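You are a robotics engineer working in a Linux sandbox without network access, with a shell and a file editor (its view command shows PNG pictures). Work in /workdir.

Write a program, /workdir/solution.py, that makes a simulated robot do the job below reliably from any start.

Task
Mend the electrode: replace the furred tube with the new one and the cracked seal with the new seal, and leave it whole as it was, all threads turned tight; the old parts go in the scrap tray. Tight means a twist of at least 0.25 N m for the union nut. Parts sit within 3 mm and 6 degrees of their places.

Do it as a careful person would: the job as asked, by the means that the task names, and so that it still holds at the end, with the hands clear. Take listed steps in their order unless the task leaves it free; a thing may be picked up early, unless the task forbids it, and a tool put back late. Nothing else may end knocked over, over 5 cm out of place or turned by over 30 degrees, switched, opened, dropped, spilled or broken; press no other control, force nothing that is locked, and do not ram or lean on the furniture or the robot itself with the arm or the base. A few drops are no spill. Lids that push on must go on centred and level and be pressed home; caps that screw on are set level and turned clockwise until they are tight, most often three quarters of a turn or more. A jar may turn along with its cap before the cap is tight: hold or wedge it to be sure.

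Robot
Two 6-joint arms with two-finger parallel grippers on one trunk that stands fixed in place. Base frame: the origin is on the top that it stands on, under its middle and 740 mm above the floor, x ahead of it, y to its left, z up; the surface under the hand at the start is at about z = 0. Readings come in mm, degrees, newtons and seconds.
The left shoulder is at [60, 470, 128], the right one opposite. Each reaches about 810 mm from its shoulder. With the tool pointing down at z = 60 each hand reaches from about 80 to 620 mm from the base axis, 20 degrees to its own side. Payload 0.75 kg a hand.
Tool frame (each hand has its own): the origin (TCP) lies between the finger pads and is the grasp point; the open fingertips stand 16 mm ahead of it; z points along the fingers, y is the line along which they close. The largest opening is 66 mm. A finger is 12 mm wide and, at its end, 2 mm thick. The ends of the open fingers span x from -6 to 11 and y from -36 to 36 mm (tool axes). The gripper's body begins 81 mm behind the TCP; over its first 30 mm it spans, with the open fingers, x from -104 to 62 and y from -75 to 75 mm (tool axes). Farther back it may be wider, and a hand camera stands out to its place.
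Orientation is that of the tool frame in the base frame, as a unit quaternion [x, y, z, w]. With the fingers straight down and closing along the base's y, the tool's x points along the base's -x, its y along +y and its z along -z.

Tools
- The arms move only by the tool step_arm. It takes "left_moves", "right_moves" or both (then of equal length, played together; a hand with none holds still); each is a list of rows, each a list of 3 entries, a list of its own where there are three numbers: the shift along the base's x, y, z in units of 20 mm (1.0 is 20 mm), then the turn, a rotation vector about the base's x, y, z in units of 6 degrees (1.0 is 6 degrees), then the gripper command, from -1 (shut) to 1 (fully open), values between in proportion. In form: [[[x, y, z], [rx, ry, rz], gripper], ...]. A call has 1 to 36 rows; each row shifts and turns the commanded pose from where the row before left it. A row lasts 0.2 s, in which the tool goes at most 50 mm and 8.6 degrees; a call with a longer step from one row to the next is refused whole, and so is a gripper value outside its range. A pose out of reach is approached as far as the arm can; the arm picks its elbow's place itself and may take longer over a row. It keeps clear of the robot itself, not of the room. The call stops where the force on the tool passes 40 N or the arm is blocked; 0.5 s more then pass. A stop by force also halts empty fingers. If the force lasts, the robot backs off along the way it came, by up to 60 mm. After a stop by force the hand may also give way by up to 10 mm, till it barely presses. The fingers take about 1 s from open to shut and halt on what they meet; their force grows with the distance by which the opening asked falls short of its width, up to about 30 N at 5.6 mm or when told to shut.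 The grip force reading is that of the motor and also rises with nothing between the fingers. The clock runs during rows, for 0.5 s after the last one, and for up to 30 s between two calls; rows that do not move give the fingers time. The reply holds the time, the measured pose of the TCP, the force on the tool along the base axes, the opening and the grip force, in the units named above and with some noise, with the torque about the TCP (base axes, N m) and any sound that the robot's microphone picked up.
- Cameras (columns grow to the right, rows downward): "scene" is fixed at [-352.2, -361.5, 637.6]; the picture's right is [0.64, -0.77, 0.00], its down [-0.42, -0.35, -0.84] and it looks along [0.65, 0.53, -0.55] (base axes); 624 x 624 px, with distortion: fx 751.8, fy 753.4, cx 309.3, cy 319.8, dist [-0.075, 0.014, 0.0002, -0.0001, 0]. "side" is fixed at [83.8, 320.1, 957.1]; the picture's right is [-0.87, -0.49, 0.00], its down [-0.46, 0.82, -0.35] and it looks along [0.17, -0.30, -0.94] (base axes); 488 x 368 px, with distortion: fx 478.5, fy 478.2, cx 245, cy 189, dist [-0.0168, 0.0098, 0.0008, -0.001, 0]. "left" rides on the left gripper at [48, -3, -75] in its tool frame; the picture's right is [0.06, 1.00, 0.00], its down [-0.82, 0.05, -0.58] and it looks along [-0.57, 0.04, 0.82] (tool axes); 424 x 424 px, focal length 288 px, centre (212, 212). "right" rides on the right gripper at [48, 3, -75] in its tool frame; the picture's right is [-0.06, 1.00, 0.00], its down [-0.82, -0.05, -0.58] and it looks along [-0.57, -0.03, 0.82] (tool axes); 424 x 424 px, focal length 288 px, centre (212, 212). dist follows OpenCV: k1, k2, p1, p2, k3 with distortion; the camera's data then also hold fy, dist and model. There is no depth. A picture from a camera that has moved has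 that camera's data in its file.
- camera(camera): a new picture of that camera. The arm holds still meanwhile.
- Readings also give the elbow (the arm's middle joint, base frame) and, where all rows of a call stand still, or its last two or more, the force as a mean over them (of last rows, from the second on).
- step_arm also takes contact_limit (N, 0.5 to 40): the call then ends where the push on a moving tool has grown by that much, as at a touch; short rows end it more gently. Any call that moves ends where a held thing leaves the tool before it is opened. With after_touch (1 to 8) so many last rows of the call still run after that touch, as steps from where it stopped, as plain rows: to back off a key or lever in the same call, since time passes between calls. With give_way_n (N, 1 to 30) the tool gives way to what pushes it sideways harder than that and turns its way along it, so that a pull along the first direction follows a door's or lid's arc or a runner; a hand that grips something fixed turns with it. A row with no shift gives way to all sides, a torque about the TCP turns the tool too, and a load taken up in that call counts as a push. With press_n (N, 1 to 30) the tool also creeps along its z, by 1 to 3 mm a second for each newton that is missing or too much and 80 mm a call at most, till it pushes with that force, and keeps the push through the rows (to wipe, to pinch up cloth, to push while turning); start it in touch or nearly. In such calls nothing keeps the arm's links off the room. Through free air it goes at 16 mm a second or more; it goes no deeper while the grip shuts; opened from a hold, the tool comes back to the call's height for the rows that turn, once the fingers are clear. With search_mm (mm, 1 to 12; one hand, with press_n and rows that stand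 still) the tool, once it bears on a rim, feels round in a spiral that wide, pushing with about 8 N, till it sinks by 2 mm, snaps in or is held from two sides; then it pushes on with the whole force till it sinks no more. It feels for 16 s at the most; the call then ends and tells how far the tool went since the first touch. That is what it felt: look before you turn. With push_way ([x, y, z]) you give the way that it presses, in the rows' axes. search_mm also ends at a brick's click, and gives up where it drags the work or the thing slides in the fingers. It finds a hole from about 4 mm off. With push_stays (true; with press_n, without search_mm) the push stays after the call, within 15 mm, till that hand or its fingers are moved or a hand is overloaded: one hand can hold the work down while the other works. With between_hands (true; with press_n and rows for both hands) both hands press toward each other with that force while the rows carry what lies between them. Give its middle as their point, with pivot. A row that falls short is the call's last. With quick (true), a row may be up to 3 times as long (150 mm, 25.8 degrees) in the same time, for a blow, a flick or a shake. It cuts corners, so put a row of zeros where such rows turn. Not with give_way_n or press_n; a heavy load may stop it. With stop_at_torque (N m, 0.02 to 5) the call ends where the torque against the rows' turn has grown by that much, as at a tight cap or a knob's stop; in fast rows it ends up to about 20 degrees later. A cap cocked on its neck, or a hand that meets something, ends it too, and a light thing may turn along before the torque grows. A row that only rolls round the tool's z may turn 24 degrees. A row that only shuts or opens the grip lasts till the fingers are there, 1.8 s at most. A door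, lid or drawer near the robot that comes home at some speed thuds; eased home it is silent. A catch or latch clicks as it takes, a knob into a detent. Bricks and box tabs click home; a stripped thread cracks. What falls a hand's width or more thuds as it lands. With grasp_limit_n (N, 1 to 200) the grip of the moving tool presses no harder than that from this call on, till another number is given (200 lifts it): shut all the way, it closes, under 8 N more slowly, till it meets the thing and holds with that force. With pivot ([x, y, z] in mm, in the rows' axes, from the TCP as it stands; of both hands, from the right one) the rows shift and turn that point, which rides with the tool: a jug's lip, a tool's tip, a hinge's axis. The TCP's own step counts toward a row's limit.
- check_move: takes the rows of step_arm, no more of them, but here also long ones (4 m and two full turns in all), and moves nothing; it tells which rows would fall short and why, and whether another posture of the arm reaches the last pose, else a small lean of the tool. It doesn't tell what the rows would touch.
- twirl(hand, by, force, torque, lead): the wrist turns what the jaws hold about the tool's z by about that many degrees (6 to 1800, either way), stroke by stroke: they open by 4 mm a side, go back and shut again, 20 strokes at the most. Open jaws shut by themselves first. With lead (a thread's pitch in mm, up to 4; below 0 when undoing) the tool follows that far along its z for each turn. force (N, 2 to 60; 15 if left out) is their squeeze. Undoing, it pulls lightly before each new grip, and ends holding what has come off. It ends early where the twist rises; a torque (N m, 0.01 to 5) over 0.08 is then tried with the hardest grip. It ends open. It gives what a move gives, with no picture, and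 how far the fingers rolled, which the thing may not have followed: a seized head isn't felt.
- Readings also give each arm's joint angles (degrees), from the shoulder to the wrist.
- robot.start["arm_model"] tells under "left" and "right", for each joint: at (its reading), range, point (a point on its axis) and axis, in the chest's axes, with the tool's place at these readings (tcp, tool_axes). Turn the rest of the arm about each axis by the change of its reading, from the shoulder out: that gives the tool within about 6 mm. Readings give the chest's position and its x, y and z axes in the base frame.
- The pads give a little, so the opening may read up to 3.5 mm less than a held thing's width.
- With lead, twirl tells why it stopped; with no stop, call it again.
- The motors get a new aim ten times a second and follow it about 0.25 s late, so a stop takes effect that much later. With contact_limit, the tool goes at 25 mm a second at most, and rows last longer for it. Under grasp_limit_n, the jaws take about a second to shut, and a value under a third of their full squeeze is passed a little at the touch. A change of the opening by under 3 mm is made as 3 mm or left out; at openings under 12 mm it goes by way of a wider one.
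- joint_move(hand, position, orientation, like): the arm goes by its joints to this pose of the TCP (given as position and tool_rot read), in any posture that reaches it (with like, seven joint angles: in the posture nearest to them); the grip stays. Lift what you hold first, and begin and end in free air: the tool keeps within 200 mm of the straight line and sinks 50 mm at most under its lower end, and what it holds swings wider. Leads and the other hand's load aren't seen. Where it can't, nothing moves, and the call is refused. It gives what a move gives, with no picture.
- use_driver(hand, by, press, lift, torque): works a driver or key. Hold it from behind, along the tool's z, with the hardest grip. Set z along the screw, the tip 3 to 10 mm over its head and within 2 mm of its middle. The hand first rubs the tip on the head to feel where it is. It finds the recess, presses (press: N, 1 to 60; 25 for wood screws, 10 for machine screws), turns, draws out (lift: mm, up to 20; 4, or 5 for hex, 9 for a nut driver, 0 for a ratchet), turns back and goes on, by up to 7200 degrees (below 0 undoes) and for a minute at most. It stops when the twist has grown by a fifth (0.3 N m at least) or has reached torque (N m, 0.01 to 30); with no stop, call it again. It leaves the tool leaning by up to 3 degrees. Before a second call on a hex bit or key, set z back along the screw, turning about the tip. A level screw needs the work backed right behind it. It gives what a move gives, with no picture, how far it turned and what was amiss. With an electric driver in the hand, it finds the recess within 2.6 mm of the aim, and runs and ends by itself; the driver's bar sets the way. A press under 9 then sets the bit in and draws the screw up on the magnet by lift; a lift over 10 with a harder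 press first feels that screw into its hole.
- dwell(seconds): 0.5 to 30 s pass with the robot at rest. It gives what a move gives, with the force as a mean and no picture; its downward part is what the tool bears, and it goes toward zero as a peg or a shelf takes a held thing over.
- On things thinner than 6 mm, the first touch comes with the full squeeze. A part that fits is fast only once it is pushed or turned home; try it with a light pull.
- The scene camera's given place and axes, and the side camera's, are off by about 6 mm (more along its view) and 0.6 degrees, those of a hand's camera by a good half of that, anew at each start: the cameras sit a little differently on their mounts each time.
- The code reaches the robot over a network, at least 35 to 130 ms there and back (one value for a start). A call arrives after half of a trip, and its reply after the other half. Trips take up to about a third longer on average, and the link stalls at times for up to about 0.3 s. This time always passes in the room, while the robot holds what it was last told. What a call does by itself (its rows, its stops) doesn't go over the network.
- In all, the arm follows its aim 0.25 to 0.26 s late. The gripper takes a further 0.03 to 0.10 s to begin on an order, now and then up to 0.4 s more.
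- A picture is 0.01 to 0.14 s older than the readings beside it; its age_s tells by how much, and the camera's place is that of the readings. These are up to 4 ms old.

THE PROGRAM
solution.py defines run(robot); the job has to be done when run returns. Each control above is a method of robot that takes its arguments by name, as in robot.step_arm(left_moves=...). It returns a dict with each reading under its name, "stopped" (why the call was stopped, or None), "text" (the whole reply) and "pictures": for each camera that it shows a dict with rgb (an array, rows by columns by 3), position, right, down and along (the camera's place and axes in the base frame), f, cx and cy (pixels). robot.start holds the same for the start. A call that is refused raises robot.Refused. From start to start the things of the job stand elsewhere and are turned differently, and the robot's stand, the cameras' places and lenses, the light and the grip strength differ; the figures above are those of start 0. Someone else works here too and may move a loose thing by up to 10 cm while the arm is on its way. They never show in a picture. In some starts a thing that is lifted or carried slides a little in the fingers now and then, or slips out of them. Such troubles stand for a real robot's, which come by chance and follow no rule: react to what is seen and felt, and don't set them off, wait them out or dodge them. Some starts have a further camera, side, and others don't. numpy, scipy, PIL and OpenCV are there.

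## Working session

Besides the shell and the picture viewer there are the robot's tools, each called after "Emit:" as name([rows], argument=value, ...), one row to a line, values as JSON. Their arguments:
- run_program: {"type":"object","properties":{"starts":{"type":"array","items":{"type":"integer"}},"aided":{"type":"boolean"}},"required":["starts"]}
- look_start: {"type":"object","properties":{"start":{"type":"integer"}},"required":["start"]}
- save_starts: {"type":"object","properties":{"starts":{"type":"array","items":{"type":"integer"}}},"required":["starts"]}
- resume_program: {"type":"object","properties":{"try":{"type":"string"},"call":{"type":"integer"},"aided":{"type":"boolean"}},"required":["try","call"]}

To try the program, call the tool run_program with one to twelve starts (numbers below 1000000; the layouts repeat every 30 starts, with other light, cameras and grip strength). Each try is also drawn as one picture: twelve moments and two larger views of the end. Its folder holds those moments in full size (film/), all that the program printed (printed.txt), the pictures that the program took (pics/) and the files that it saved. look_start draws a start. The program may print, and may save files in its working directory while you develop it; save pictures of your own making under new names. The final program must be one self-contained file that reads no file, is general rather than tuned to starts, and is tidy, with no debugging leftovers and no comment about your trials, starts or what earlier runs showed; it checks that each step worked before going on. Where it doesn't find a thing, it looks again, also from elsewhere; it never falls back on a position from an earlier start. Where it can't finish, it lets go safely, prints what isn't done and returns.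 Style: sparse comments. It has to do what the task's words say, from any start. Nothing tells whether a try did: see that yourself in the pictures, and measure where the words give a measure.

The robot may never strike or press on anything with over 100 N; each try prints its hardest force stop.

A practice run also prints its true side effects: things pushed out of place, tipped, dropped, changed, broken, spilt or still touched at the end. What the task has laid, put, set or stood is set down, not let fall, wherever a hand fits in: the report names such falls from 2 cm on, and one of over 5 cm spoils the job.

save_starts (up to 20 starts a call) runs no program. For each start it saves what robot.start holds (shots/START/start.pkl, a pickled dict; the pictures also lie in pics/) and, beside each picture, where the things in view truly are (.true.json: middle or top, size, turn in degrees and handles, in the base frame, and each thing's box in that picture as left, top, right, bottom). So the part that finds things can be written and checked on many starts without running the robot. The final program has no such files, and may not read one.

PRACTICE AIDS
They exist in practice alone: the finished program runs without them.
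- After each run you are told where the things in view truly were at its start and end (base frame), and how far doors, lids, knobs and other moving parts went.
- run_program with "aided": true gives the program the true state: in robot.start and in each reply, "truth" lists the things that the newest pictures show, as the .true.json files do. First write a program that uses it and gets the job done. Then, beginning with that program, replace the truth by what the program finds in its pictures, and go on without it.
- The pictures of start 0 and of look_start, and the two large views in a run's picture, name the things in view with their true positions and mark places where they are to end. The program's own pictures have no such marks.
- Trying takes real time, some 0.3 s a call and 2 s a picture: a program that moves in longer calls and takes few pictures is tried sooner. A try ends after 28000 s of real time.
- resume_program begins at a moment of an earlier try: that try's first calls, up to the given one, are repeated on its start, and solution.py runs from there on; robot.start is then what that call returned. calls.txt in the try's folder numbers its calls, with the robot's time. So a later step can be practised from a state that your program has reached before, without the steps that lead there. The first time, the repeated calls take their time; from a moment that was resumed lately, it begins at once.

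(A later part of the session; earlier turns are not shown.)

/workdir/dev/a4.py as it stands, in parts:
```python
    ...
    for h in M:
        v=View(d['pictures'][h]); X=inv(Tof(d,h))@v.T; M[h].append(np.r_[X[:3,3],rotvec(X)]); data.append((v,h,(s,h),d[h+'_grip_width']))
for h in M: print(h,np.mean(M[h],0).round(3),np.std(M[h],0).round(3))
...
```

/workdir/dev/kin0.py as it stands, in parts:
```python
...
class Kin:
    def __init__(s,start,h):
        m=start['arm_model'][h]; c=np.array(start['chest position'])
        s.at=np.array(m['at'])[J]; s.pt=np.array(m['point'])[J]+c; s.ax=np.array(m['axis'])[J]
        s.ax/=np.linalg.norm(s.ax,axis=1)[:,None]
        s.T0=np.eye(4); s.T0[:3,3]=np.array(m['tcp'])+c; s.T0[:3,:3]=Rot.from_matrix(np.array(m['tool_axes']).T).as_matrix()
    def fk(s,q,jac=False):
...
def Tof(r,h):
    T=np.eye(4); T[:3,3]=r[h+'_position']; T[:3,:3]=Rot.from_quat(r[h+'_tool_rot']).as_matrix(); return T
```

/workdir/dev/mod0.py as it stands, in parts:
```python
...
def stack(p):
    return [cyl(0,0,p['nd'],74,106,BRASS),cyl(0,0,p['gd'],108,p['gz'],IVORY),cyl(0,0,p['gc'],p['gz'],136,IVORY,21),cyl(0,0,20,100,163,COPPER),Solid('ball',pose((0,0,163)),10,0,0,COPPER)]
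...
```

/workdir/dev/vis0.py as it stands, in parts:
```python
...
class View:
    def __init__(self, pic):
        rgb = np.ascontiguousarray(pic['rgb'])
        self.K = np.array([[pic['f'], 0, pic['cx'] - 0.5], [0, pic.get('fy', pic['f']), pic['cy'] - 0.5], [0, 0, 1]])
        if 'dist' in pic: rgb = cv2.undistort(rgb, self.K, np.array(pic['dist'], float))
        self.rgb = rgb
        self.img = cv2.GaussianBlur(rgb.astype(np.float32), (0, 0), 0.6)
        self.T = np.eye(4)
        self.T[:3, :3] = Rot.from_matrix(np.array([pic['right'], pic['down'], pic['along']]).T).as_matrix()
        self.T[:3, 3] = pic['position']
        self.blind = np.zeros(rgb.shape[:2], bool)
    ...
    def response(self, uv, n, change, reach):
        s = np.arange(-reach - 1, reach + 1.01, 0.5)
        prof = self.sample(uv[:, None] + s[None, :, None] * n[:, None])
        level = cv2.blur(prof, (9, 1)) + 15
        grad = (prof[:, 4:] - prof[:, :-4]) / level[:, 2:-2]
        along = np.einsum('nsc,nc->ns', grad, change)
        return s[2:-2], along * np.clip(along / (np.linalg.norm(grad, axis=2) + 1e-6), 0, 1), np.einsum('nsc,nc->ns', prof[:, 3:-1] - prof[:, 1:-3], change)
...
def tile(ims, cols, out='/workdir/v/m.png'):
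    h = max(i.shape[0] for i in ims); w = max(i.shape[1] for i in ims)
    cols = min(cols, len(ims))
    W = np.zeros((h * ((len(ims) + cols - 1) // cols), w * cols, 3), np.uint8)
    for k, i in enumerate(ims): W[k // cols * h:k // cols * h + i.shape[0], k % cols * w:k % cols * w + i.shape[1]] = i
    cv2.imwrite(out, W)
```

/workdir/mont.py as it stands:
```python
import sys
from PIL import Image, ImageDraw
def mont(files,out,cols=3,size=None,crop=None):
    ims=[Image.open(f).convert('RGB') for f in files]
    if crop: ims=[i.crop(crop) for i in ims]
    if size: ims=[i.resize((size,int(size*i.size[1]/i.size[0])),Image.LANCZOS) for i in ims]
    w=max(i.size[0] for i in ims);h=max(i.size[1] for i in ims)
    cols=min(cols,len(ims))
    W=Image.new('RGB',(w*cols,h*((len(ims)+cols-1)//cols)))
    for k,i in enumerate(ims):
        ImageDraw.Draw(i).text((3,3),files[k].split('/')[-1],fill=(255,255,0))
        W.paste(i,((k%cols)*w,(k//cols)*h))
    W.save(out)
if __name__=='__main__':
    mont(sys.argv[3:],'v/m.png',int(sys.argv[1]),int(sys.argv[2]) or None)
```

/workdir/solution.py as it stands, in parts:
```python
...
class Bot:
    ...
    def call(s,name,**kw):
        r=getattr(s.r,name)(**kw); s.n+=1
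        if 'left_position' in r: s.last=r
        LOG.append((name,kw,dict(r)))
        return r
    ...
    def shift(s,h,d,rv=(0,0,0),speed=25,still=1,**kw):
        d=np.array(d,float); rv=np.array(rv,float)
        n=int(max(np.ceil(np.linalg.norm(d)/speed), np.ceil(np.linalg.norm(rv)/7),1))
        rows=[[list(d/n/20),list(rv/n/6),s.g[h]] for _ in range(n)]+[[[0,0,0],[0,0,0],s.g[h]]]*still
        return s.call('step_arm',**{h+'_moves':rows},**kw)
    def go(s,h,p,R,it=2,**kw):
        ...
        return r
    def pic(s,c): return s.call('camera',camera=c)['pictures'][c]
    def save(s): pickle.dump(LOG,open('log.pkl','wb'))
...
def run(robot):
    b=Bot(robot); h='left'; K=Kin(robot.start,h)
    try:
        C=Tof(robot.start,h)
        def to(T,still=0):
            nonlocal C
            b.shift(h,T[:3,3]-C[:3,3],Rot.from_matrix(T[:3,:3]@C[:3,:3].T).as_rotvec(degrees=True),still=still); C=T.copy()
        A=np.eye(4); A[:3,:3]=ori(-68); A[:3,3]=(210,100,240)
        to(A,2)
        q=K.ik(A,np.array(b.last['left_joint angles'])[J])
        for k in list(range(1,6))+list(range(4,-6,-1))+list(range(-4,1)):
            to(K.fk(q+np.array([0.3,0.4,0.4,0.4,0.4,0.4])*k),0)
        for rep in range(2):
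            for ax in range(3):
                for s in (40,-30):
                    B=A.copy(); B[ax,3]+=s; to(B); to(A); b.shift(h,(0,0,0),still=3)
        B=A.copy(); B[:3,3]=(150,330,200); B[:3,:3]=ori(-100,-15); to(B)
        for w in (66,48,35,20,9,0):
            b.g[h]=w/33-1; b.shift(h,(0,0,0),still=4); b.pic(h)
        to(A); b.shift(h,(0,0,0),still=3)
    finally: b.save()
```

View /workdir/v/m.png

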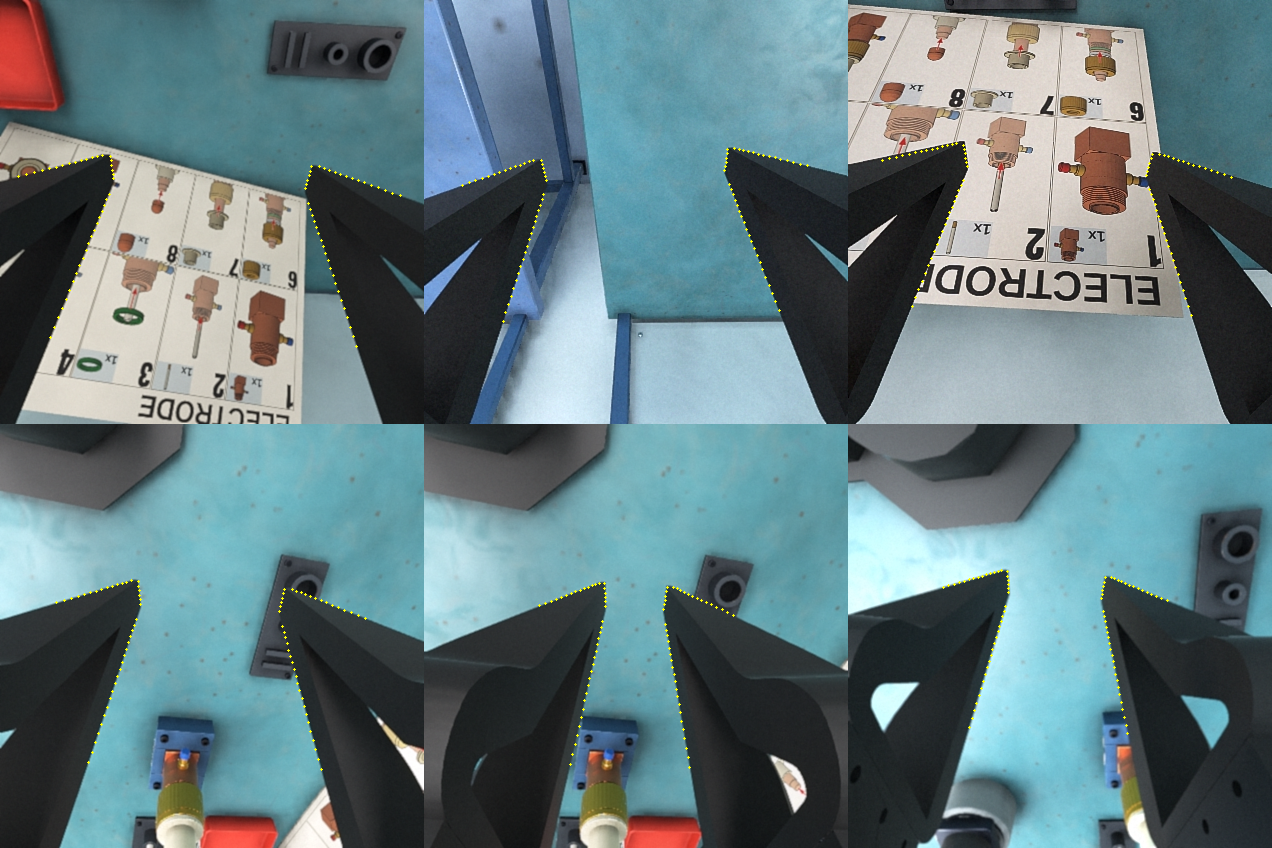

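```bash
cd /workdir/dev; python3 - <<'E'
import pickle
from vis0 import *
from kin0 import Tof
for f in ('004_start0','005_start26'):
    L=pickle.load(open(f'/workdir/runs/{f}/log.pkl','rb'))
    X=inv(Tof(L[0][2],'left'))@View(L[0][2]['pictures']['left']).T; print('start',X[:3,3].round(2),rotvec(X).round(2))
    M=[]
    for i,(n,kw,r) in enumerate(L):
        if n=='camera' and kw['camera']=='left':
            X=inv(Tof(L[i-1][2],'left'))@View(r['pictures']['left']).T; M.append(np.r_[X[:3,3],rotvec(X)])
    print(np.mean(M,0).round(2),np.std(M,0).round(2), r.keys())
E
mkdir -p ../src; cat > ../src/a_geom.py <<'E'
"""Mends a spot-welding electrode: swaps its cooling tube and its seal, and closes it again."""
import itertools

import cv2
import numpy as np
from scipy.spatial.transform import Rotation as Rot


class Trouble(Exception):
    """A step did not work."""


# ---------------------------------------------------------------- poses (mm, degrees)

UP = np.array([0.0, 0.0, 1.0])


def pose(p=(0, 0, 0), rv=(0, 0, 0)):
    T = np.eye(4)
    T[:3, :3] = Rot.from_rotvec(np.array(rv, float), degrees=True).as_matrix()
    T[:3, 3] = p
    return T


def inv(T):
    M = np.eye(4)
    M[:3, :3] = T[:3, :3].T
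    M[:3, 3] = -T[:3, :3].T @ T[:3, 3]
    return M


def apply(T, P):
    return np.asarray(P, float) @ T[:3, :3].T + T[:3, 3]


def rotvec(T):
    return Rot.from_matrix(T[:3, :3]).as_rotvec(degrees=True)


def unit(v):
    return v / (np.linalg.norm(v, axis=-1, keepdims=True) + 1e-12)


def norm(v):
    return float(np.linalg.norm(v))


def gap(A, B):
    """Shift and turn that lead from pose A to pose B."""
    return np.r_[B[:3, 3] - A[:3, 3], rotvec(B @ inv(A))]


def moved(T, step):
    M = pose(rv=step[3:]) @ T
    M[:3, 3] = T[:3, 3] + step[:3]
    return M


def raised(T, dz):
    return pose((0, 0, dz)) @ T


def tool_pose(p, heading, tilt=0.0):
    """Fingers down, leaning by tilt toward the heading, which is also the way the camera looks."""
    return pose(p, (0, 0, heading)) @ pose(rv=(0, 180 - tilt, 0))


def bearing(v):
    return float(np.degrees(np.arctan2(v[1], v[0])))


def wrap(angle):
    return (angle + 180) % 360 - 180


def lean(T):
    return float(np.degrees(np.arccos(np.clip(T[2, 2], -1, 1))))


E
cat > ../src/b_solid.py <<'E'
# ---------------------------------------------------------------- solids

TABLE, BLUE, BLACK, SCREW = (68, 108, 115), (47, 70, 98), (48, 52, 57), (22, 22, 26)
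COPPER, BRASS, IVORY, WHITE = (115, 70, 48), (88, 82, 32), (165, 162, 140), (190, 192, 188)
GREEN, RED, AZURE, GOLD = (45, 150, 72), (170, 48, 40), (45, 85, 160), (150, 125, 50)


class Solid:
    """A box (half sizes a, b), a tube (radii a, b) or a ball (radius a); one without edges only hides."""

    def __init__(self, kind, T, a, b, h, colour, edges=True):
        self.kind, self.T, self.a, self.b, self.h, self.colour, self.edges = kind, T, a, b, h, colour, edges

    def hit(self, rays):
        """Distance along each ray from the origin, and the shade of the face met."""
        o, d = -self.T[:3, 3] @ self.T[:3, :3], rays @ self.T[:3, :3]
        d = np.where(np.abs(d) < 1e-9, 1e-9, d)
        if self.kind == 'ball':
            mid = -d @ o
            q = mid * mid - o @ o + self.a ** 2
            return np.where((q > 0) & (mid > 0), mid - np.sqrt(np.abs(q)), np.inf), np.ones(len(d))

        def span(r):
            flat = (d[:, :2] ** 2).sum(1)
            mid = -(d[:, :2] @ o[:2]) / flat
            q = mid * mid - (o[:2] @ o[:2] - r * r) / flat
            half = np.where(q > 0, np.sqrt(np.abs(q)), -1e6)
            return mid - half, mid + half

        z0, z1 = np.sort([-o[2] / d[:, 2], (self.h - o[2]) / d[:, 2]], axis=0)
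        if self.kind == 'box':
            half = np.array([self.a, self.b])
            near, far = np.sort([(-half - o[:2]) / d[:, :2], (half - o[:2]) / d[:, :2]], axis=0)
            s0, s1 = near.max(1), far.min(1)
        else:
            s0, s1 = span(self.a)
        t, shade = np.maximum(z0, s0), np.where(z0 > s0, 1.0, 0.68)
        if self.kind == 'tube' and self.b:
            i0, i1 = span(self.b)
            hole = (t > i0) & (t < i1)
            t, shade = np.where(hole, i1, t), np.where(hole, 0.4, shade)
        return np.where((t < np.minimum(z1, s1)) & (t > 0), t, np.inf), shade

    def outline(self, step):
        """Points on the edges and on the silhouette seen from the origin, with their tangents."""
        o = -self.T[:3, 3] @ self.T[:3, :3]
        a, b, h = self.a, self.b, self.h
        points, tangents = [], []

        def line(p, q):
            p, q = np.array(p, float), np.array(q, float)
            n = max(int(round(norm(q - p), 1) / step), 1)
            points.append(p + np.outer((np.arange(n) + 0.5) / n, q - p))
            tangents.append(np.tile(unit(q - p), (n, 1)))

        def circle(centre, r, u=(1, 0, 0), v=(0, 1, 0)):
            n = max(int(2 * np.pi * round(r, 1) / step), 10)
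            w = np.arange(n)[:, None] * 2 * np.pi / n
            points.append(centre + r * (np.cos(w) * u + np.sin(w) * v))
            tangents.append(np.cos(w) * v - np.sin(w) * u)

        if self.kind == 'box':
            corners = [(a, b), (-a, b), (-a, -b), (a, -b)]
            for p, q in zip(corners, corners[1:] + corners[:1]):
                line((*p, 0), (*q, 0))
                line((*p, h), (*q, h))
                line((*p, 0), (*p, h))
        elif self.kind == 'ball':
            k, u = a * a / (o @ o), unit(np.cross(o, [0.1, 0.9, 0.3]))
            circle(o * k, a * np.sqrt(abs(1 - k)), u, np.cross(unit(o), u))
        else:
            for r, z in itertools.product((a, b) if b else (a,), (0, h)):
                circle(UP * z, r)
            far = norm(o[:2])
            for side in (1, -1) if far > a else ():
                w = np.arctan2(o[1], o[0]) + side * np.arccos(a / far)
                line((a * np.cos(w), a * np.sin(w), 0), (a * np.cos(w), a * np.sin(w), h))
        return apply(self.T, np.vstack(points)), np.vstack(tangents) @ self.T[:3, :3].T


def box(x, y, sx, sy, z0, z1, colour, edges=True):
    return Solid('box', pose((x, y, z0)), sx / 2, sy / 2, z1 - z0, colour, edges)


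def tube(outer, bore, z0, z1, colour, x=0, y=0, edges=True):
    return Solid('tube', pose((x, y, z0)), outer / 2, bore / 2, z1 - z0, colour, edges)


def placed(solids, T, edges=True):
    return [Solid(s.kind, T @ s.T, s.a, s.b, s.h, s.colour, s.edges and edges) for s in solids]


def cast(solids, rays):
    depth, which = np.full(len(rays), np.inf), np.full(len(rays), -1)
    colour = np.tile(np.array(TABLE, float), (len(rays), 1))
    for i, solid in enumerate(solids):
        t, shade = solid.hit(rays)
        near = t < depth
        depth[near], which[near], colour[near] = t[near], i, np.outer(shade[near], solid.colour)
    return depth, colour, which


E
cat > ../src/c_view.py <<'E'
# ---------------------------------------------------------------- fitting solids to a picture

# Hue counts for more than brightness, which shading changes.
HUE = 2.2 * np.eye(3) - 1.2 / 3


class View:
    def __init__(self, picture):
        rgb = np.ascontiguousarray(picture['rgb'])
        self.K = np.array([[picture['f'], 0, picture['cx'] - 0.5],
                           [0, picture.get('fy', picture['f']), picture['cy'] - 0.5], [0, 0, 1]])
        if 'dist' in picture:
            rgb = cv2.undistort(rgb, self.K, np.array(picture['dist'], float))
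        self.rgb = rgb
        self.img = cv2.GaussianBlur(rgb.astype(np.float32), (0, 0), 0.6)
        axes = np.array([picture['right'], picture['down'], picture['along']]).T
        self.T = pose(picture['position'], Rot.from_matrix(axes).as_rotvec(degrees=True))
        self.blind = np.zeros(rgb.shape[:2], bool)

    def pixels(self, P):
        q = P @ self.K.T
        return q[..., :2] / np.maximum(q[..., 2:], 1e-3)

    def rays(self, uv):
        return unit(np.c_[uv, np.ones(len(uv))] @ np.linalg.inv(self.K).T)

    def normals(self, P, tangents):
        return unit(self.pixels(P + 0.1 * tangents) - self.pixels(P))[:, ::-1] * [1, -1]

    def shows(self, P):
        uv = self.pixels(P)
        ok = (P[:, 2] > 10) & (uv > 3).all(1) & (uv < np.array(self.blind.shape[::-1]) - 4).all(1)
        ok[ok] = ~self.blind[uv[ok, 1].astype(int), uv[ok, 0].astype(int)]
        return ok

    def sample(self, uv):
        uv = uv.astype(np.float32)
        return cv2.remap(self.img, uv[..., 0], uv[..., 1], cv2.INTER_LINEAR, borderMode=cv2.BORDER_REPLICATE)

    def edges(self, solids, others=(), step=2.5):
        """Visible edge points of solids in the camera's frame, their image normals and expected contrast."""
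        parts = [s.outline(step) for s in solids if s.edges]
        P, tangents = np.vstack([p for p, _ in parts]), np.vstack([t for _, t in parts])
        keep = self.shows(P)
        P, uv, n = P[keep], self.pixels(P[keep]), self.normals(P[keep], tangents[keep])
        everything = list(solids) + list(others)
        depth, colour, which = cast(everything, self.rays(np.vstack([uv + k * n for k in (-1.6, -0.3, 0.3, 1.6)])))
        depth, which = depth.reshape(4, -1)[1:3], which.reshape(4, -1)
        tone = np.log(colour.reshape(4, -1, 3) + 15) @ HUE
        change, far = tone[2] - tone[1], np.linalg.norm(P, axis=1)
        size = np.linalg.norm(change, axis=1)
        ok = (np.abs(depth - far).min(0) < 3.5) & (depth.min(0) > far - 5) & (size > 0.15)
        ok &= np.linalg.norm(tone[3] - tone[0] - change, axis=1) < 0.75 * size
        ok &= np.array([s.edges for s in everything] + [True])[which].all(0)
        return P[ok], n[ok], unit(change[ok])

    def response(self, uv, n, change, reach):
        s = np.arange(-reach - 1, reach + 1.01, 0.5)
        profile = self.sample(uv[:, None] + s[None, :, None] * n[:, None])
        level = cv2.blur(profile, (9, 1))[:, 2:-2] + 15
        rise = ((profile[:, 4:] - profile[:, :-4]) / level) @ HUE
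        along = np.einsum('nsc,nc->ns', rise, change)
        slope = np.einsum('nsc,nc->ns', profile[:, 3:-1] - profile[:, 1:-3], change @ HUE / level.mean(1))
        return s[2:-2], along * np.clip(along / (np.linalg.norm(rise, axis=2) + 1e-6), 0, 1), slope

    def match(self, uv, n, change, reach):
        """For each edge point, the way along its normal to the picture's edge, and a weight."""
        s, strength, slope = self.response(uv, n, change, reach)
        peak = np.zeros_like(strength)
        top = (slope[:, 1:-1] >= slope[:, :-2]) & (slope[:, 1:-1] > slope[:, 2:])
        peak[:, 1:-1] = top * np.tanh(strength[:, 1:-1] / 0.35) * np.exp(-0.5 * (s[1:-1] / reach) ** 2)
        i, k = np.arange(len(uv)), np.clip(peak.argmax(1), 1, len(s) - 2)
        a, b, c = slope[i, k - 1], slope[i, k], slope[i, k + 1]
        shift = s[k] + 0.25 * np.clip((c - a) / np.maximum(2 * b - a - c, 1e-6), -1, 1)
        return shift, (peak[i, k] > 0.1) * np.clip(strength[i, k] / 0.25, 0, 1)

    def slide(self, P, n, change, reach):
        """Turn about the camera that best lays the edge points on the picture's edges."""
        uv = self.pixels(P)
        s, strength, _ = self.response(uv, n, change, int(reach * 1.5) + 10)
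        strength = cv2.dilate(np.tanh(np.maximum(strength, 0) / 0.3), np.ones((1, 5)))
        strength -= cv2.blur(strength, (31, 1))
        grid = np.arange(-reach, reach + 1, 2.0)
        shifts = np.stack(np.meshgrid(grid, grid), -1).reshape(-1, 2)
        index = np.clip(np.rint((shifts @ n.T - s[0]) * 2).astype(int), 0, len(s) - 1)
        best = shifts[strength[np.arange(len(uv)), index].mean(1).argmax()]
        return pose(rv=np.degrees(np.cross(*self.rays(uv.mean(0) + np.array([[0, 0], best])))))

    def fit(self, T, edges_at, sigma, frame=None, reach=0):
        """Refines the pose T (camera frame) of a thing whose edges are edges_at(T).

        sigma tells how far it may shift and turn along the axes of frame (the camera's if left out).
        Returns the pose, the share of edge points that lie on edges of the picture, and their number.
        """
        first, frame = T, np.eye(4) if frame is None else frame
        stiffness = np.diag(np.array(sigma, float) ** -2)
        for r in (reach, reach // 2) if reach > 8 else ():
            P, n, change = edges_at(T)
            if len(P) >= 10:
                T = self.slide(P, n, change, r) @ T
        for r in (7, 5, 4, 3, 2.5, 2):
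            P, n, change = edges_at(T)
            if len(P) < 10:
                return first, 0.0, 0
            shift, weight = self.match(self.pixels(P), n, change, r)
            goal, local = self.pixels(P) + shift[:, None] * n, apply(inv(T), P)
            for _ in range(3):
                P = apply(T, local)
                uv = self.pixels(P)
                error = ((goal - uv) * n).sum(1)
                g = np.c_[n * self.K[0, 0], -((uv - self.K[:2, 2]) * n).sum(1)] / P[:, 2:] @ frame[:3, :3]
                J = np.c_[g, np.radians(np.cross(apply(inv(frame), P), g))]
                w = weight / (1 + (error / (0.2 * r)) ** 2)
                off = gap(np.eye(4), inv(frame) @ T @ inv(first) @ frame)
                x = np.linalg.solve(J.T @ (J * w[:, None]) + stiffness, J.T @ (w * error) - stiffness @ off)
                T = frame @ pose(x[:3], x[3:]) @ inv(frame) @ T
        good = (weight > 0.3) & (np.abs(error) < 1)
        return T, float(good.mean()), int(good.sum())

    def fit_solids(self, T, solids, others, sigma, frame=None, reach=0, step=2.5):
        return self.fit(T, lambda X: self.edges(placed(solids, X), others, step), sigma, frame, reach)


E
cat > ../src/d_model.py <<'E'
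# ---------------------------------------------------------------- the things of the job

def holder_solids():
    solids = [box(0, 0, 68, 96, 0, 25.6, BLUE), box(0, 0, 40, 40, 0, 29.5, (170, 100, 65)),
              tube(39.5, 0, 29.5, 72, COPPER)]
    solids += [tube(9.5, 0, 25.6, 30.2, SCREW, x, y) for x in (24, -24) for y in (38, -38)]
    for turn, colour in ((-90, AZURE), (90, RED)):
        nipple = [tube(9.7, 0, 34, 40.5, colour), tube(10, 0, 19, 34, GOLD, edges=False)]
        solids += placed(nipple, pose((0, 0, 48.4), (turn, 0, 0)))
    return solids


def plate_solids(middle, length, socket, rails):
    solids = [box(0, middle, 51.8, length, 0, 5.8, BLACK), tube(19.8, 10, 5.8, 25.3, BLACK, y=socket)]
    solids += [box(0, rails + y, 33.7, 6, 5.8, 14, BLACK) for y in (8, -8)]
    return solids + [tube(6.8, 0, 5.8, 9, SCREW, -19 * k, middle + k * (length / 2 - 6.9)) for k in (1, -1)]


HOLDER = holder_solids()
STAND = plate_solids(-28, 111.8, 0, -50)
REST = plate_solids(-42, 139.8, -44, -84) + [tube(31.7, 22, 5.8, 25.3, BLACK)]
HEAD = [tube(46.5, 0, 8, 40, BRASS), tube(44.3, 0, 42, 45.3, IVORY), tube(29.3, 21, 45.3, 70, IVORY),
        tube(20, 0, 0, 97, COPPER), Solid('ball', pose((0, 0, 97)), 10, 0, 0, COPPER)]
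NEW_TUBE = [tube(9, 5.5, 0, 85, WHITE)]
NEW_SEAL = [tube(35, 25, 0, 6, GREEN)]


E
cat > ../src/e_hand.py <<'E'
# ---------------------------------------------------------------- an arm with its hand and camera

JOINTS = [0, 1, 3, 4, 5, 6]
OPEN = 66.0
# A fully open finger's outline as its camera sees it, and the rest of its bulk (tool frame).
FINGER = np.array([[13.8, 47.8, -13.3], [8.4, 33.2, 16.3], [-1.6, 32.9, 15.5], [-20.2, 38.0, -36.7]])
FINGER_ROOT = np.array([[16, 53, -22], [20, 110, -30], [10, 110, -60], [-30, 38, -60], [14, 33, -40]])
# How much error (mm squared) a move of each joint is expected to leave.
JOINT_COST = np.array([0.08, 0.8, 0.25, 0.03, 0.05, 0.02])


class Hand:
    """Poses given to and taken from a hand are true ones: its readings, corrected by what its camera saw."""

    def __init__(self, link, name):
        self.link, self.name = link, name
        start = link.last
        model, chest = start['arm_model'][name], np.array(start['chest position'])
        self.zero = np.array(model['at'])[JOINTS]
        self.range = np.array(model['range'])[JOINTS]
        self.points = np.array(model['point'])[JOINTS] + chest
        self.axes = unit(np.array(model['axis'])[JOINTS])
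        self.home = pose(np.array(model['tcp']) + chest,
                         Rot.from_matrix(np.array(model['tool_axes']).T).as_rotvec(degrees=True))
        self.shoulder = self.points[1]
        self.span = norm(self.points[2] - self.points[1]) + norm(self.points[4] - self.points[2])
        self.wrist = apply(inv(self.home), self.points[4])
        self.command = self.reading()
        self.grip = OPEN
        self.friction = np.array([0.2, 0.85, 0.42, 0.25, 0.25, 0.12])
        self.bias = np.zeros(6)
        self.way = np.zeros(6)
        self.error = np.zeros(6)
        self.given_mount = self.mount = inv(self.reading()) @ View(start['pictures'][name]).T

    def read(self, key):
        return self.link.last[f'{self.name}_{key}']

    def reading(self):
        return pose(self.read('position'), Rot.from_quat(self.read('tool_rot')).as_rotvec(degrees=True))

    def pose(self):
        return moved(self.reading(), self.error)

    def width(self):
        return self.read('grip_width')

    def forward(self, q):
        T, axes, points = np.eye(4), [], []
        for axis, point, angle in zip(self.axes, self.points, q - self.zero):
            axes.append(T[:3, :3] @ axis)
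            points.append(apply(T, point))
            turn = pose(rv=axis * angle)
            turn[:3, 3] = point - turn[:3, :3] @ point
            T = T @ turn
        T = T @ self.home
        return T, np.vstack([np.radians(np.cross(axes, T[:3, 3] - np.array(points))).T, np.array(axes).T])

    def joints(self, T, q=None):
        q = np.array(self.read('joint angles'))[JOINTS] if q is None else q
        for _ in range(25):
            now, J = self.forward(q)
            step = gap(now, T)
            if np.abs(step).max() < 0.005:
                break
            q = q + np.clip(np.linalg.solve(J.T @ J + 1e-4 * np.eye(6), J.T @ step), -15, 15)
        return q

    def spare_reach(self, T):
        return self.span - norm(apply(T, self.wrist) - self.shoulder)

    def outward(self, p):
        return bearing(np.asarray(p)[:2] - self.shoulder[:2])

    def send(self, aims, still=0, **options):
        """Plays the commanded poses as rows; returns why the call was stopped, if it was."""
        rows, grip = [], float(np.clip(2 * self.grip / OPEN - 1, -1, 1))
        for aim in aims:
            step = gap(self.command, aim)
            parts = int(max(norm(step[:3]) / 45, norm(step[3:]) / 8.2)) + 1
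            rows += [[(step[:3] / parts / 20).tolist(), (step[3:] / parts / 6).tolist(), grip]] * parts
            self.command = aim
        rows += [[[0, 0, 0], [0, 0, 0], grip]] * still
        for i in range(0, len(rows), 36):
            reply = self.link.call('step_arm', **{f'{self.name}_moves': rows[i:i + 36]}, **options)
            if reply['stopped'] or 'out of reach' in reply['text']:
                self.command = self.reading()
                return reply['stopped'] or 'out of reach'
        return None

    def aim(self, q, way):
        """The command that brings the joints to q when they get there moving the given ways."""
        return self.forward(q + self.bias + self.friction * way)[0]

    def glide(self, *goals, speed=22.0, **options):
        """Straight lines through the goals, at speed mm a row."""
        now = self.reading()
        q, aims = self.joints(now), []
        for goal in goals:
            step = gap(now, moved(goal, -self.error))
            n = int(max(norm(step[:3]) / speed, norm(step[3:]) / 6.5)) + 1
            for k in range(1, n + 1):
                last, q = q, self.joints(moved(now, step * k / n), q)
                self.way = np.tanh((q - last) * n / 0.3)
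                aims.append(self.aim(q, self.way))
            now = moved(now, step)
        return self.send(aims, **options)

    def miss(self, goal, point):
        """Where a point of the tool, and the tool's attitude, fall short of the goal."""
        return gap(self.pose() @ pose(point), goal @ pose(point))

    def settle(self, goal, point=(0, 0, 0), across=0.6, height=1.5, tries=10):
        """Small moves in free air, against the joints' friction, until the tool's point is at the goal."""
        scale = np.array([1, 1, across / height, 0.7, 0.7, 0.25])
        for _ in range(tries):
            miss = self.miss(goal, point)
            if norm(miss[:2]) < across and abs(miss[2]) < height and norm(miss[3:5]) < 1.2:
                return True
            q = self.joints(self.reading())
            T, J = self.forward(q)
            J[:3] += np.radians(np.cross(J[3:].T, T[:3, :3] @ np.array(point, float))).T
            step = self.fewest_joints(J * scale[:, None], miss * scale)
            way = np.sign(step)
            stopped = self.send([self.aim(q + step, way)])
            if stopped:
                return False
            short = np.clip(q + step - self.joints(self.reading()), -0.6, 0.6) * np.abs(way)
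            turned = way * self.way < 0
            self.friction = np.clip(self.friction + 0.3 * short * way * turned, 0.05, 1.6)
            self.bias += short * np.where(turned, 0.3, 0.6)
            self.way = np.where(way != 0, way, self.way)
        return False

    @staticmethod
    def fewest_joints(J, miss):
        best, least = np.zeros(6), np.inf
        for used in map(np.array, itertools.product((False, True), repeat=6)):
            if used.any():
                step = np.zeros(6)
                step[used] = np.linalg.solve(J[:, used].T @ J[:, used] + 0.01 * np.eye(used.sum()), J[:, used].T @ miss)
                cost = norm(miss - J @ step) ** 2 + JOINT_COST[used].sum()
                if cost < least:
                    best, least = step, cost
        return best

    def set_grip(self, width, **options):
        self.grip = width
        self.send([], still=3, **options)

    def look(self):
        view = View(self.link.call('camera', camera=self.name)['pictures'][self.name])
        view.reading = view.T @ inv(self.given_mount)
        blind = np.zeros(view.blind.shape, np.uint8)
        for side in (-1, 1):
            bulk = apply(inv(self.mount), self.finger(np.vstack([FINGER, FINGER_ROOT]), side))
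            cv2.fillConvexPoly(blind, cv2.convexHull(view.pixels(bulk).astype(np.int32)), 1)
        view.blind = cv2.dilate(blind, np.ones((9, 9))) > 0
        return view

    def finger(self, points, side):
        return (points + [0, (self.width() - OPEN) / 2, 0]) * [1, side, 1]

    def calibrate(self):
        """Finds the camera's true place on the hand from the outline of the open fingers."""
        view = self.look()
        self.given_mount = inv(self.reading()) @ view.T
        view.blind[:] = False
        points, tangents = [], []
        for side, (i, n) in itertools.product((-1, 1), ((0, 16), (1, 8), (2, 22))):
            a, b = self.finger(FINGER[i:i + 2], side)
            points.append(a + np.linspace(0.1, 0.9, n)[:, None] * (b - a))
            tangents.append(np.tile(unit(b - a) * -side, (n, 1)))
        points, tangents = np.vstack(points), np.vstack(tangents)

        def edges_at(T):
            P, D = apply(T, points), tangents @ T[:3, :3].T
            keep = view.shows(P)
            return P[keep], view.normals(P[keep], D[keep]), np.tile(unit(np.ones(3)), (keep.sum(), 1))

        fits = [view.fit(pose((0, 0, along)) @ inv(self.given_mount), edges_at, (4, 4, 6, 0.25, 0.25, 0.25), reach=24)
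                for along in (0, -4, 4, -8, 8, -12, 12)]
        T, share, _ = max(fits, key=lambda f: round(f[1], 1))
        if share > 0.6:
            self.mount = inv(T)
        return share > 0.6

    def camera(self, view):
        return moved(view.reading, self.error) @ self.mount

    def locate(self, view, solids, others=(), reach=14):
        """Corrects the hand's pose by fixed solids (base frame) in its picture; others are in the camera's frame."""
        T, share, count = view.fit_solids(inv(self.camera(view)), solids, others, (6, 6, 6, 2, 2, 2), reach=reach)
        if share < 0.5 or count < 50:
            return False
        self.error = gap(view.reading, inv(T) @ inv(self.mount))
        return True


class Link:
    def __init__(self, robot):
        self.robot, self.last = robot, robot.start

    def call(self, name, **arguments):
        reply = getattr(self.robot, name)(**arguments)
        if 'left_position' in reply:
            self.last = reply
        return reply


E
cat > dbg.py <<'E'
import pickle as _pk, os as _os, traceback as _tb
LOG=[]; NOTES=[]
_call=Link.call
def _logged(self,name,**kw):
    r=_call(self,name,**kw)
    d=dict(r); LOG.append((name,kw,d))
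    if r.get('stopped'): note('STOP',name,r['stopped'])
    return r
Link.call=_logged
def note(*a):
    NOTES.append('%d '%len(LOG)+' '.join(str(np.round(x,2).tolist()) if isinstance(x,(np.ndarray,float,np.floating)) else str(x) for x in a))
def extra(r): return [l for l in r['text'].split('\n') if not l.startswith(('left_','right_','chest','clock','left joints','right joints'))]
def truth(r,*names):
    return ['%s %s t%s'%(t['name'].split()[-1] if 'new' not in t['name'] else t['name'],t['centre'],t.get('tilt')) for t in r.get('truth',[]) if 'centre' in t and any(n in t['name'] for n in names)]
def draw(view, solids, others=(), scale=2, crop=(0,0,424,300)):
    P,n,ch=view.edges(solids,others)
    im=cv2.resize((255*(view.rgb/255.)**0.75).astype(np.uint8),None,fx=scale,fy=scale,interpolation=cv2.INTER_CUBIC)
    if len(P):
        uv=view.pixels(P); sh,w=view.match(uv,n,ch,2)
        for p,s_,w_ in zip((uv+0.5)*scale-0.5,sh,w):
            cv2.circle(im,(int(p[0]*16),int(p[1]*16)),14,(255,255,0) if w_>0.3 and abs(s_)<1 else (255,0,255),-1,cv2.LINE_AA,4)
    if crop: im=im[crop[1]*scale:crop[3]*scale,crop[0]*scale:crop[2]*scale]
    return np.ascontiguousarray(im[...,::-1])
_fs=View.fit_solids
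DRAW=True
def _fit_solids(self,T,solids,others,*a,**k):
    r=_fs(self,T,solids,others,*a,**k)
    if DRAW:
        _fit_solids.n+=1
        im=draw(self,placed(solids,r[0]),others,crop=(0,0,424,300) if self.rgb.shape[0]==424 else None)
        cv2.putText(im,'%d %.2f %d'%(len(LOG),r[1],r[2]),(5,30),0,0.9,(0,255,255),2)
        cv2.imwrite('fit_%04d_%03d.jpg'%(len(LOG),_fit_solids.n),im)
    return r
_fit_solids.n=0
View.fit_solids=_fit_solids
def wrapped(f):
    def run(robot):
        try: f(robot)
        except Exception: note(_tb.format_exc()); print(_tb.format_exc()[-600:])
        finally:
            _pk.dump([('start',{},robot.start)]+LOG,open('log.pkl','wb')); open('notes.txt','w').write('\n'.join(NOTES)+'\n')
    return run
E
cat > e3.py <<'E'
@wrapped
def run(robot):
    link=Link(robot); L=Hand(link,'left'); R=Hand(link,'right')
    H=pose((210,100,0))
    R.glide(tool_pose((260,-330,280),30))
    W=placed(HOLDER,H)+placed(HEAD,raised(H,66))
    L.glide(tool_pose((210,100,240),-68),still=2)
    note(L.calibrate(),gap(L.given_mount,L.mount))
    note(L.locate(L.look(),W,reach=36),L.error)
    rng=np.random.default_rng(0)
    for k in range(12):
        G=tool_pose(np.array((210,100,215))+rng.uniform(-1,1,3)*(15 if k%2==0 else 4),-68)
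        L.glide(G); m=L.miss(G,(0,0,60)); n=len(LOG)
        ok=L.settle(G,(0,0,60))
        note('glide miss',m,'settle',ok,len(LOG)-n,L.miss(G,(0,0,60)))
        if k%2: note('    ',L.locate(L.look(),W),L.error,'fr',L.friction,'bias',L.bias)
E
cat > ../mk.sh <<'E'
#!/bin/bash
cd /workdir; cat src/[a-e]_*.py dev/dbg.py "$@" > solution.py
E
chmod +x ../mk.sh; ../mk.sh dev/e3.py
```

```text
start [ 48.84  -3.35 -74.53] [-28.24 -26.48  83.67]
[ 48.08  -3.52 -74.73 -28.13 -26.46  83.73] [0.63 0.33 0.16 0.05 0.06 0.06] dict_keys(['stopped', 'text', 'taken', 'pictures'])
start [ 47.85  -2.2  -74.83] [-28.12 -26.47  83.53]
[ 48.79  -3.01 -74.59 -28.17 -26.38  83.57] [0.08 0.09 0.11 0.04 0.04 0.01] dict_keys(['stopped', 'text', 'clock', 'left_position', 'left_tool_rot', 'left_ft_force', 'left_mean force', 'left_torque', 'left_grip_width', 'left_grasp_force', 'left_joint angles', 'left_elbow', 'right_position', 'right_tool_rot', 'right_ft_force', 'right_mean force', 'right_torque', 'right_grip_width', 'right_grasp_force', 'right_joint angles', 'right_elbow', "left joints allow a turn about the tool's z of", 'chest position', 'chest axes', 'truth', 'pictures'])
```

Emit:
run_program(starts=[0,26], aided=true)

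```text
start 0: the program ran to its end; ended at 59 s after 75 calls; force stops 0; side effects: none; picture: runs/006_start0/film.png
truly, at the start (base frame, mm): new tube middle [190.0, -62.0, 49.0], turned -90.0 degrees; new seal middle [190.0, -112.0, 17.0], turned -90.0 degrees; electrode shank middle [210.0, 100.0, 113.0], turned -90.0 degrees; spatter guard middle [210.0, 100.0, 122.0], turned -90.0 degrees; union nut middle [210.0, 100.0, 91.0], turned -90.0 degrees; electrode tip middle [210.0, 100.0, 162.0], turned -90.0 degrees; scrap tray top [320.0, -100.0, 4.0], turned -90.0 degrees; electrode holder middle [210.0, 100.0, 43.0], turned -90.0 degrees; scrap tray middle [320.0, -100.0, 13.0], turned -90.0 degrees; leaflet middle [540.0, 79.0, 133.0], turned -103.0 degrees
truly, at the end (base frame, mm): new tube middle [190.0, -62.0, 49.0], turned -90.0 degrees; new seal middle [190.0, -112.0, 17.0], turned -90.0 degrees; electrode shank middle [210.0, 100.0, 113.0], turned -90.0 degrees; spatter guard middle [210.0, 100.0, 122.0], turned -90.0 degrees; union nut middle [210.0, 100.0, 91.0], turned -90.0 degrees; electrode tip middle [210.0, 100.0, 162.0], turned -90.0 degrees; scrap tray top [320.0, -100.0, 4.0], turned -90.0 degrees; electrode holder middle [210.0, 100.0, 43.0], turned -90.0 degrees; scrap tray middle [320.0, -100.0, 13.0], turned -90.0 degrees; leaflet middle [540.0, 79.0, 133.0], turned -103.0 degrees

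start 26: the program ran to its end; ended at 54 s after 62 calls; force stops 0; side effects: none; picture: runs/006_start26/film.png
truly, at the start (base frame, mm): new tube middle [190.0, -62.0, 49.0], turned -90.0 degrees; new seal middle [190.0, -112.0, 17.0], turned -90.0 degrees; electrode shank middle [210.0, 100.0, 113.0], turned -90.0 degrees; spatter guard middle [210.0, 100.0, 122.0], turned -90.0 degrees; union nut middle [210.0, 100.0, 91.0], turned -90.0 degrees; electrode tip middle [210.0, 100.0, 162.0], turned -90.0 degrees; scrap tray top [320.0, -100.0, 4.0], turned -90.0 degrees; scrap tray middle [320.0, -100.0, 13.0], turned -90.0 degrees; electrode holder middle [210.0, 100.0, 43.0], turned -90.0 degrees; leaflet middle [560.0, 16.0, 133.0], turned -84.0 degrees
truly, at the end (base frame, mm): new tube middle [190.0, -62.0, 49.0], turned -90.0 degrees; new seal middle [190.0, -112.0, 17.0], turned -90.0 degrees; electrode shank middle [210.0, 100.0, 113.0], turned -90.0 degrees; spatter guard middle [210.0, 100.0, 122.0], turned -90.0 degrees; union nut middle [210.0, 100.0, 91.0], turned -90.0 degrees; electrode tip middle [210.0, 100.0, 162.0], turned -90.0 degrees; scrap tray top [320.0, -100.0, 4.0], turned -90.0 degrees; electrode holder middle [210.0, 100.0, 43.0], turned -90.0 degrees; scrap tray middle [320.0, -100.0, 13.0], turned -90.0 degrees; leaflet middle [560.0, 16.0, 133.0], turned -84.0 degrees
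```

```bash
cd /workdir; cat runs/006_start*/notes.txt
```

```text
3 True [0.28, 1.13, 3.83, -0.08, 0.08, -0.06]
4 True [-3.52, -5.71, 1.37, -2.07, -0.51, -0.77]
15 glide miss [1.78, -3.51, -0.44, -0.01, -0.72, -0.15] settle False 10 [-1.04, 2.0, 1.15, 1.15, 0.16, 0.35]
18 glide miss [-0.04, 1.68, 1.73, 0.06, -0.21, 0.35] settle True 2 [0.13, -0.39, -0.47, -0.39, -0.46, 0.26]
19      True [-3.79, -5.53, 1.64, -2.17, -0.51, -0.82] fr [0.32, 0.85, 0.5, 0.27, 0.19, 0.12] bias [0.18, 0.0, -0.22, -0.65, -0.24, 0.2]
26 glide miss [-1.7, -2.15, 3.16, -0.73, -0.29, -0.18] settle True 6 [0.26, -0.36, 0.47, -0.36, -0.55, 0.31]
31 glide miss [1.11, -0.91, -1.62, 0.13, -0.04, 0.39] settle True 4 [-0.02, 0.32, -0.02, 0.35, 0.08, 0.39]
32      True [-4.12, -5.21, 1.82, -2.16, -0.59, -0.78] fr [0.38, 0.85, 0.41, 0.16, 0.25, 0.12] bias [0.33, 0.0, -0.25, -0.86, -0.4, 0.2]
36 glide miss [-0.32, -0.59, 2.27, -0.01, 0.25, 0.09] settle True 3 [-0.22, 0.31, -0.13, -0.01, 0.25, 0.09]
38 glide miss [-0.42, 0.3, 2.61, -0.77, -0.06, 0.09] settle True 1 [0.21, -0.26, 0.0, -0.93, -0.09, 0.09]
39      True [-3.83, -5.56, 1.45, -2.16, -0.56, -0.85] fr [0.38, 0.85, 0.41, 0.14, 0.23, 0.12] bias [0.33, 0.0, -0.12, -0.8, -0.28, 0.2]
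44 glide miss [1.25, -0.26, 0.9, -0.1, -0.13, 0.16] settle True 4 [0.09, -0.06, 0.5, -0.0, 0.22, 0.16]
51 glide miss [-0.61, -1.14, 3.32, -0.73, -0.25, -0.41] settle True 6 [-0.22, 0.06, 0.62, -0.54, 0.04, -0.0]
52      True [-3.9, -5.49, 1.85, -2.17, -0.44, -0.86] fr [0.34, 0.85, 0.37, 0.09, 0.33, 0.12] bias [0.28, 0.0, 0.05, -0.65, -0.23, 0.2]
54 glide miss [0.58, -2.26, 1.27, -0.35, -0.21, 0.02] settle True 1 [0.36, -0.03, 1.27, 0.16, -0.28, -0.07]
64 glide miss [0.33, -1.72, 4.25, -0.67, -0.27, 0.02] settle True 9 [-0.36, -0.32, 0.85, -0.19, -0.18, 0.02]
65      True [-3.77, -5.32, 1.55, -2.17, -0.54, -0.71] fr [0.34, 0.85, 0.55, 0.17, 0.42, 0.12] bias [0.28, 0.0, -0.23, -0.71, -0.04, 0.2]
70 glide miss [-0.89, -0.91, 1.0, -0.19, -0.08, -0.13] settle True 4 [-0.32, -0.48, 1.2, -0.16, -0.24, -0.13]
74 glide miss [1.29, -0.28, 4.82, -0.76, -0.52, -0.12] settle True 3 [-0.04, -0.37, -0.57, -0.76, -0.11, -0.13]
75      True [-3.78, -5.35, 1.77, -2.19, -0.52, -0.98] fr [0.34, 0.85, 0.35, 0.16, 0.33, 0.12] bias [0.28, 0.0, -0.36, -0.64, -0.02, 0.2]
3 True [0.82, 1.03, -7.04, 0.07, -0.08, -0.33]
4 False [0.0, 0.0, 0.0, 0.0, 0.0, 0.0]
8 glide miss [1.21, -2.78, 4.12, -0.45, -0.67, -0.02] settle True 3 [-0.33, 0.29, -0.37, -0.1, -0.35, 0.24]
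11 glide miss [0.33, -1.4, 5.4, -0.67, -0.38, 0.4] settle True 2 [-0.54, 0.24, 0.9, -0.35, -0.32, 0.4]
12      True [0.63, 4.07, 2.57, -0.31, 2.17, 0.85] fr [0.2, 0.85, 0.66, 0.19, 0.35, 0.12] bias [0.26, 0.0, -0.24, -0.57, -0.27, 0.0]
17 glide miss [-0.36, -0.58, 3.54, -0.47, -0.26, 0.38] settle True 4 [-0.29, -0.41, -0.56, -0.31, -0.23, 0.38]
18 glide miss [-0.47, 0.25, 1.36, 0.0, -0.17, 0.05] settle True 0 [-0.47, 0.25, 1.36, 0.0, -0.17, 0.05]
19      True [0.03, 3.98, 1.75, -0.27, 2.09, 0.99] fr [0.2, 0.85, 0.71, 0.2, 0.35, 0.24] bias [0.26, 0.0, -0.28, -0.48, -0.39, 0.12]
21 glide miss [0.55, 1.36, 0.84, 0.12, -0.06, 0.23] settle True 1 [0.42, 0.43, 0.04, -0.19, -0.12, 0.3]
32 glide miss [-2.26, 0.66, 3.88, -0.35, -0.15, 0.24] settle False 10 [-0.4, 1.56, -0.32, -0.26, -0.22, 0.24]
33      False [0.03, 3.98, 1.75, -0.27, 2.09, 0.99] fr [0.2, 0.85, 0.59, 0.09, 0.45, 0.24] bias [0.37, 0.0, -0.39, -0.56, -0.35, 0.19]
37 glide miss [1.09, 0.8, 0.5, 0.28, -0.02, 0.23] settle True 3 [0.35, -0.04, 0.5, 0.15, 0.2, 0.23]
39 glide miss [0.26, 0.02, 1.93, -0.45, -0.09, 0.24] settle True 1 [-0.21, 0.55, 0.63, -0.42, 0.16, 0.24]
40      False [0.03, 3.98, 1.75, -0.27, 2.09, 0.99] fr [0.27, 0.85, 0.43, 0.05, 0.42, 0.24] bias [0.26, 0.0, -0.4, -0.59, -0.25, 0.19]
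45 glide miss [-1.14, -0.74, 2.67, -0.54, -0.03, 0.24] settle True 4 [0.42, -0.37, -0.63, -0.57, -0.28, 0.4]
49 glide miss [-1.19, 1.63, 3.86, -0.45, -0.09, -0.01] settle True 3 [-0.09, -0.43, -0.85, -0.71, -0.47, -0.07]
50      False [0.03, 3.98, 1.75, -0.27, 2.09, 0.99] fr [0.27, 0.85, 0.52, 0.05, 0.42, 0.24] bias [0.26, 0.0, -0.06, -0.63, -0.49, 0.19]
51 glide miss [-0.38, 0.31, 0.41, -0.17, -0.28, -0.02] settle True 0 [-0.38, 0.31, 0.41, -0.17, -0.28, -0.02]
61 glide miss [-0.73, -0.95, 5.23, -0.74, -0.31, 0.15] settle True 9 [0.2, 0.32, 0.23, -0.48, -0.34, 0.4]
62      False [0.03, 3.98, 1.75, -0.27, 2.09, 0.99] fr [0.27, 0.85, 0.47, 0.1, 0.34, 0.24] bias [0.29, 0.0, -0.22, -0.49, -0.22, 0.4]
```

```bash
cd /workdir; python3 mont.py 3 600 $(ls runs/006_start26/fit* | head -4) $(ls runs/006_start0/fit* | head -2)
```

```text
(no output)
```

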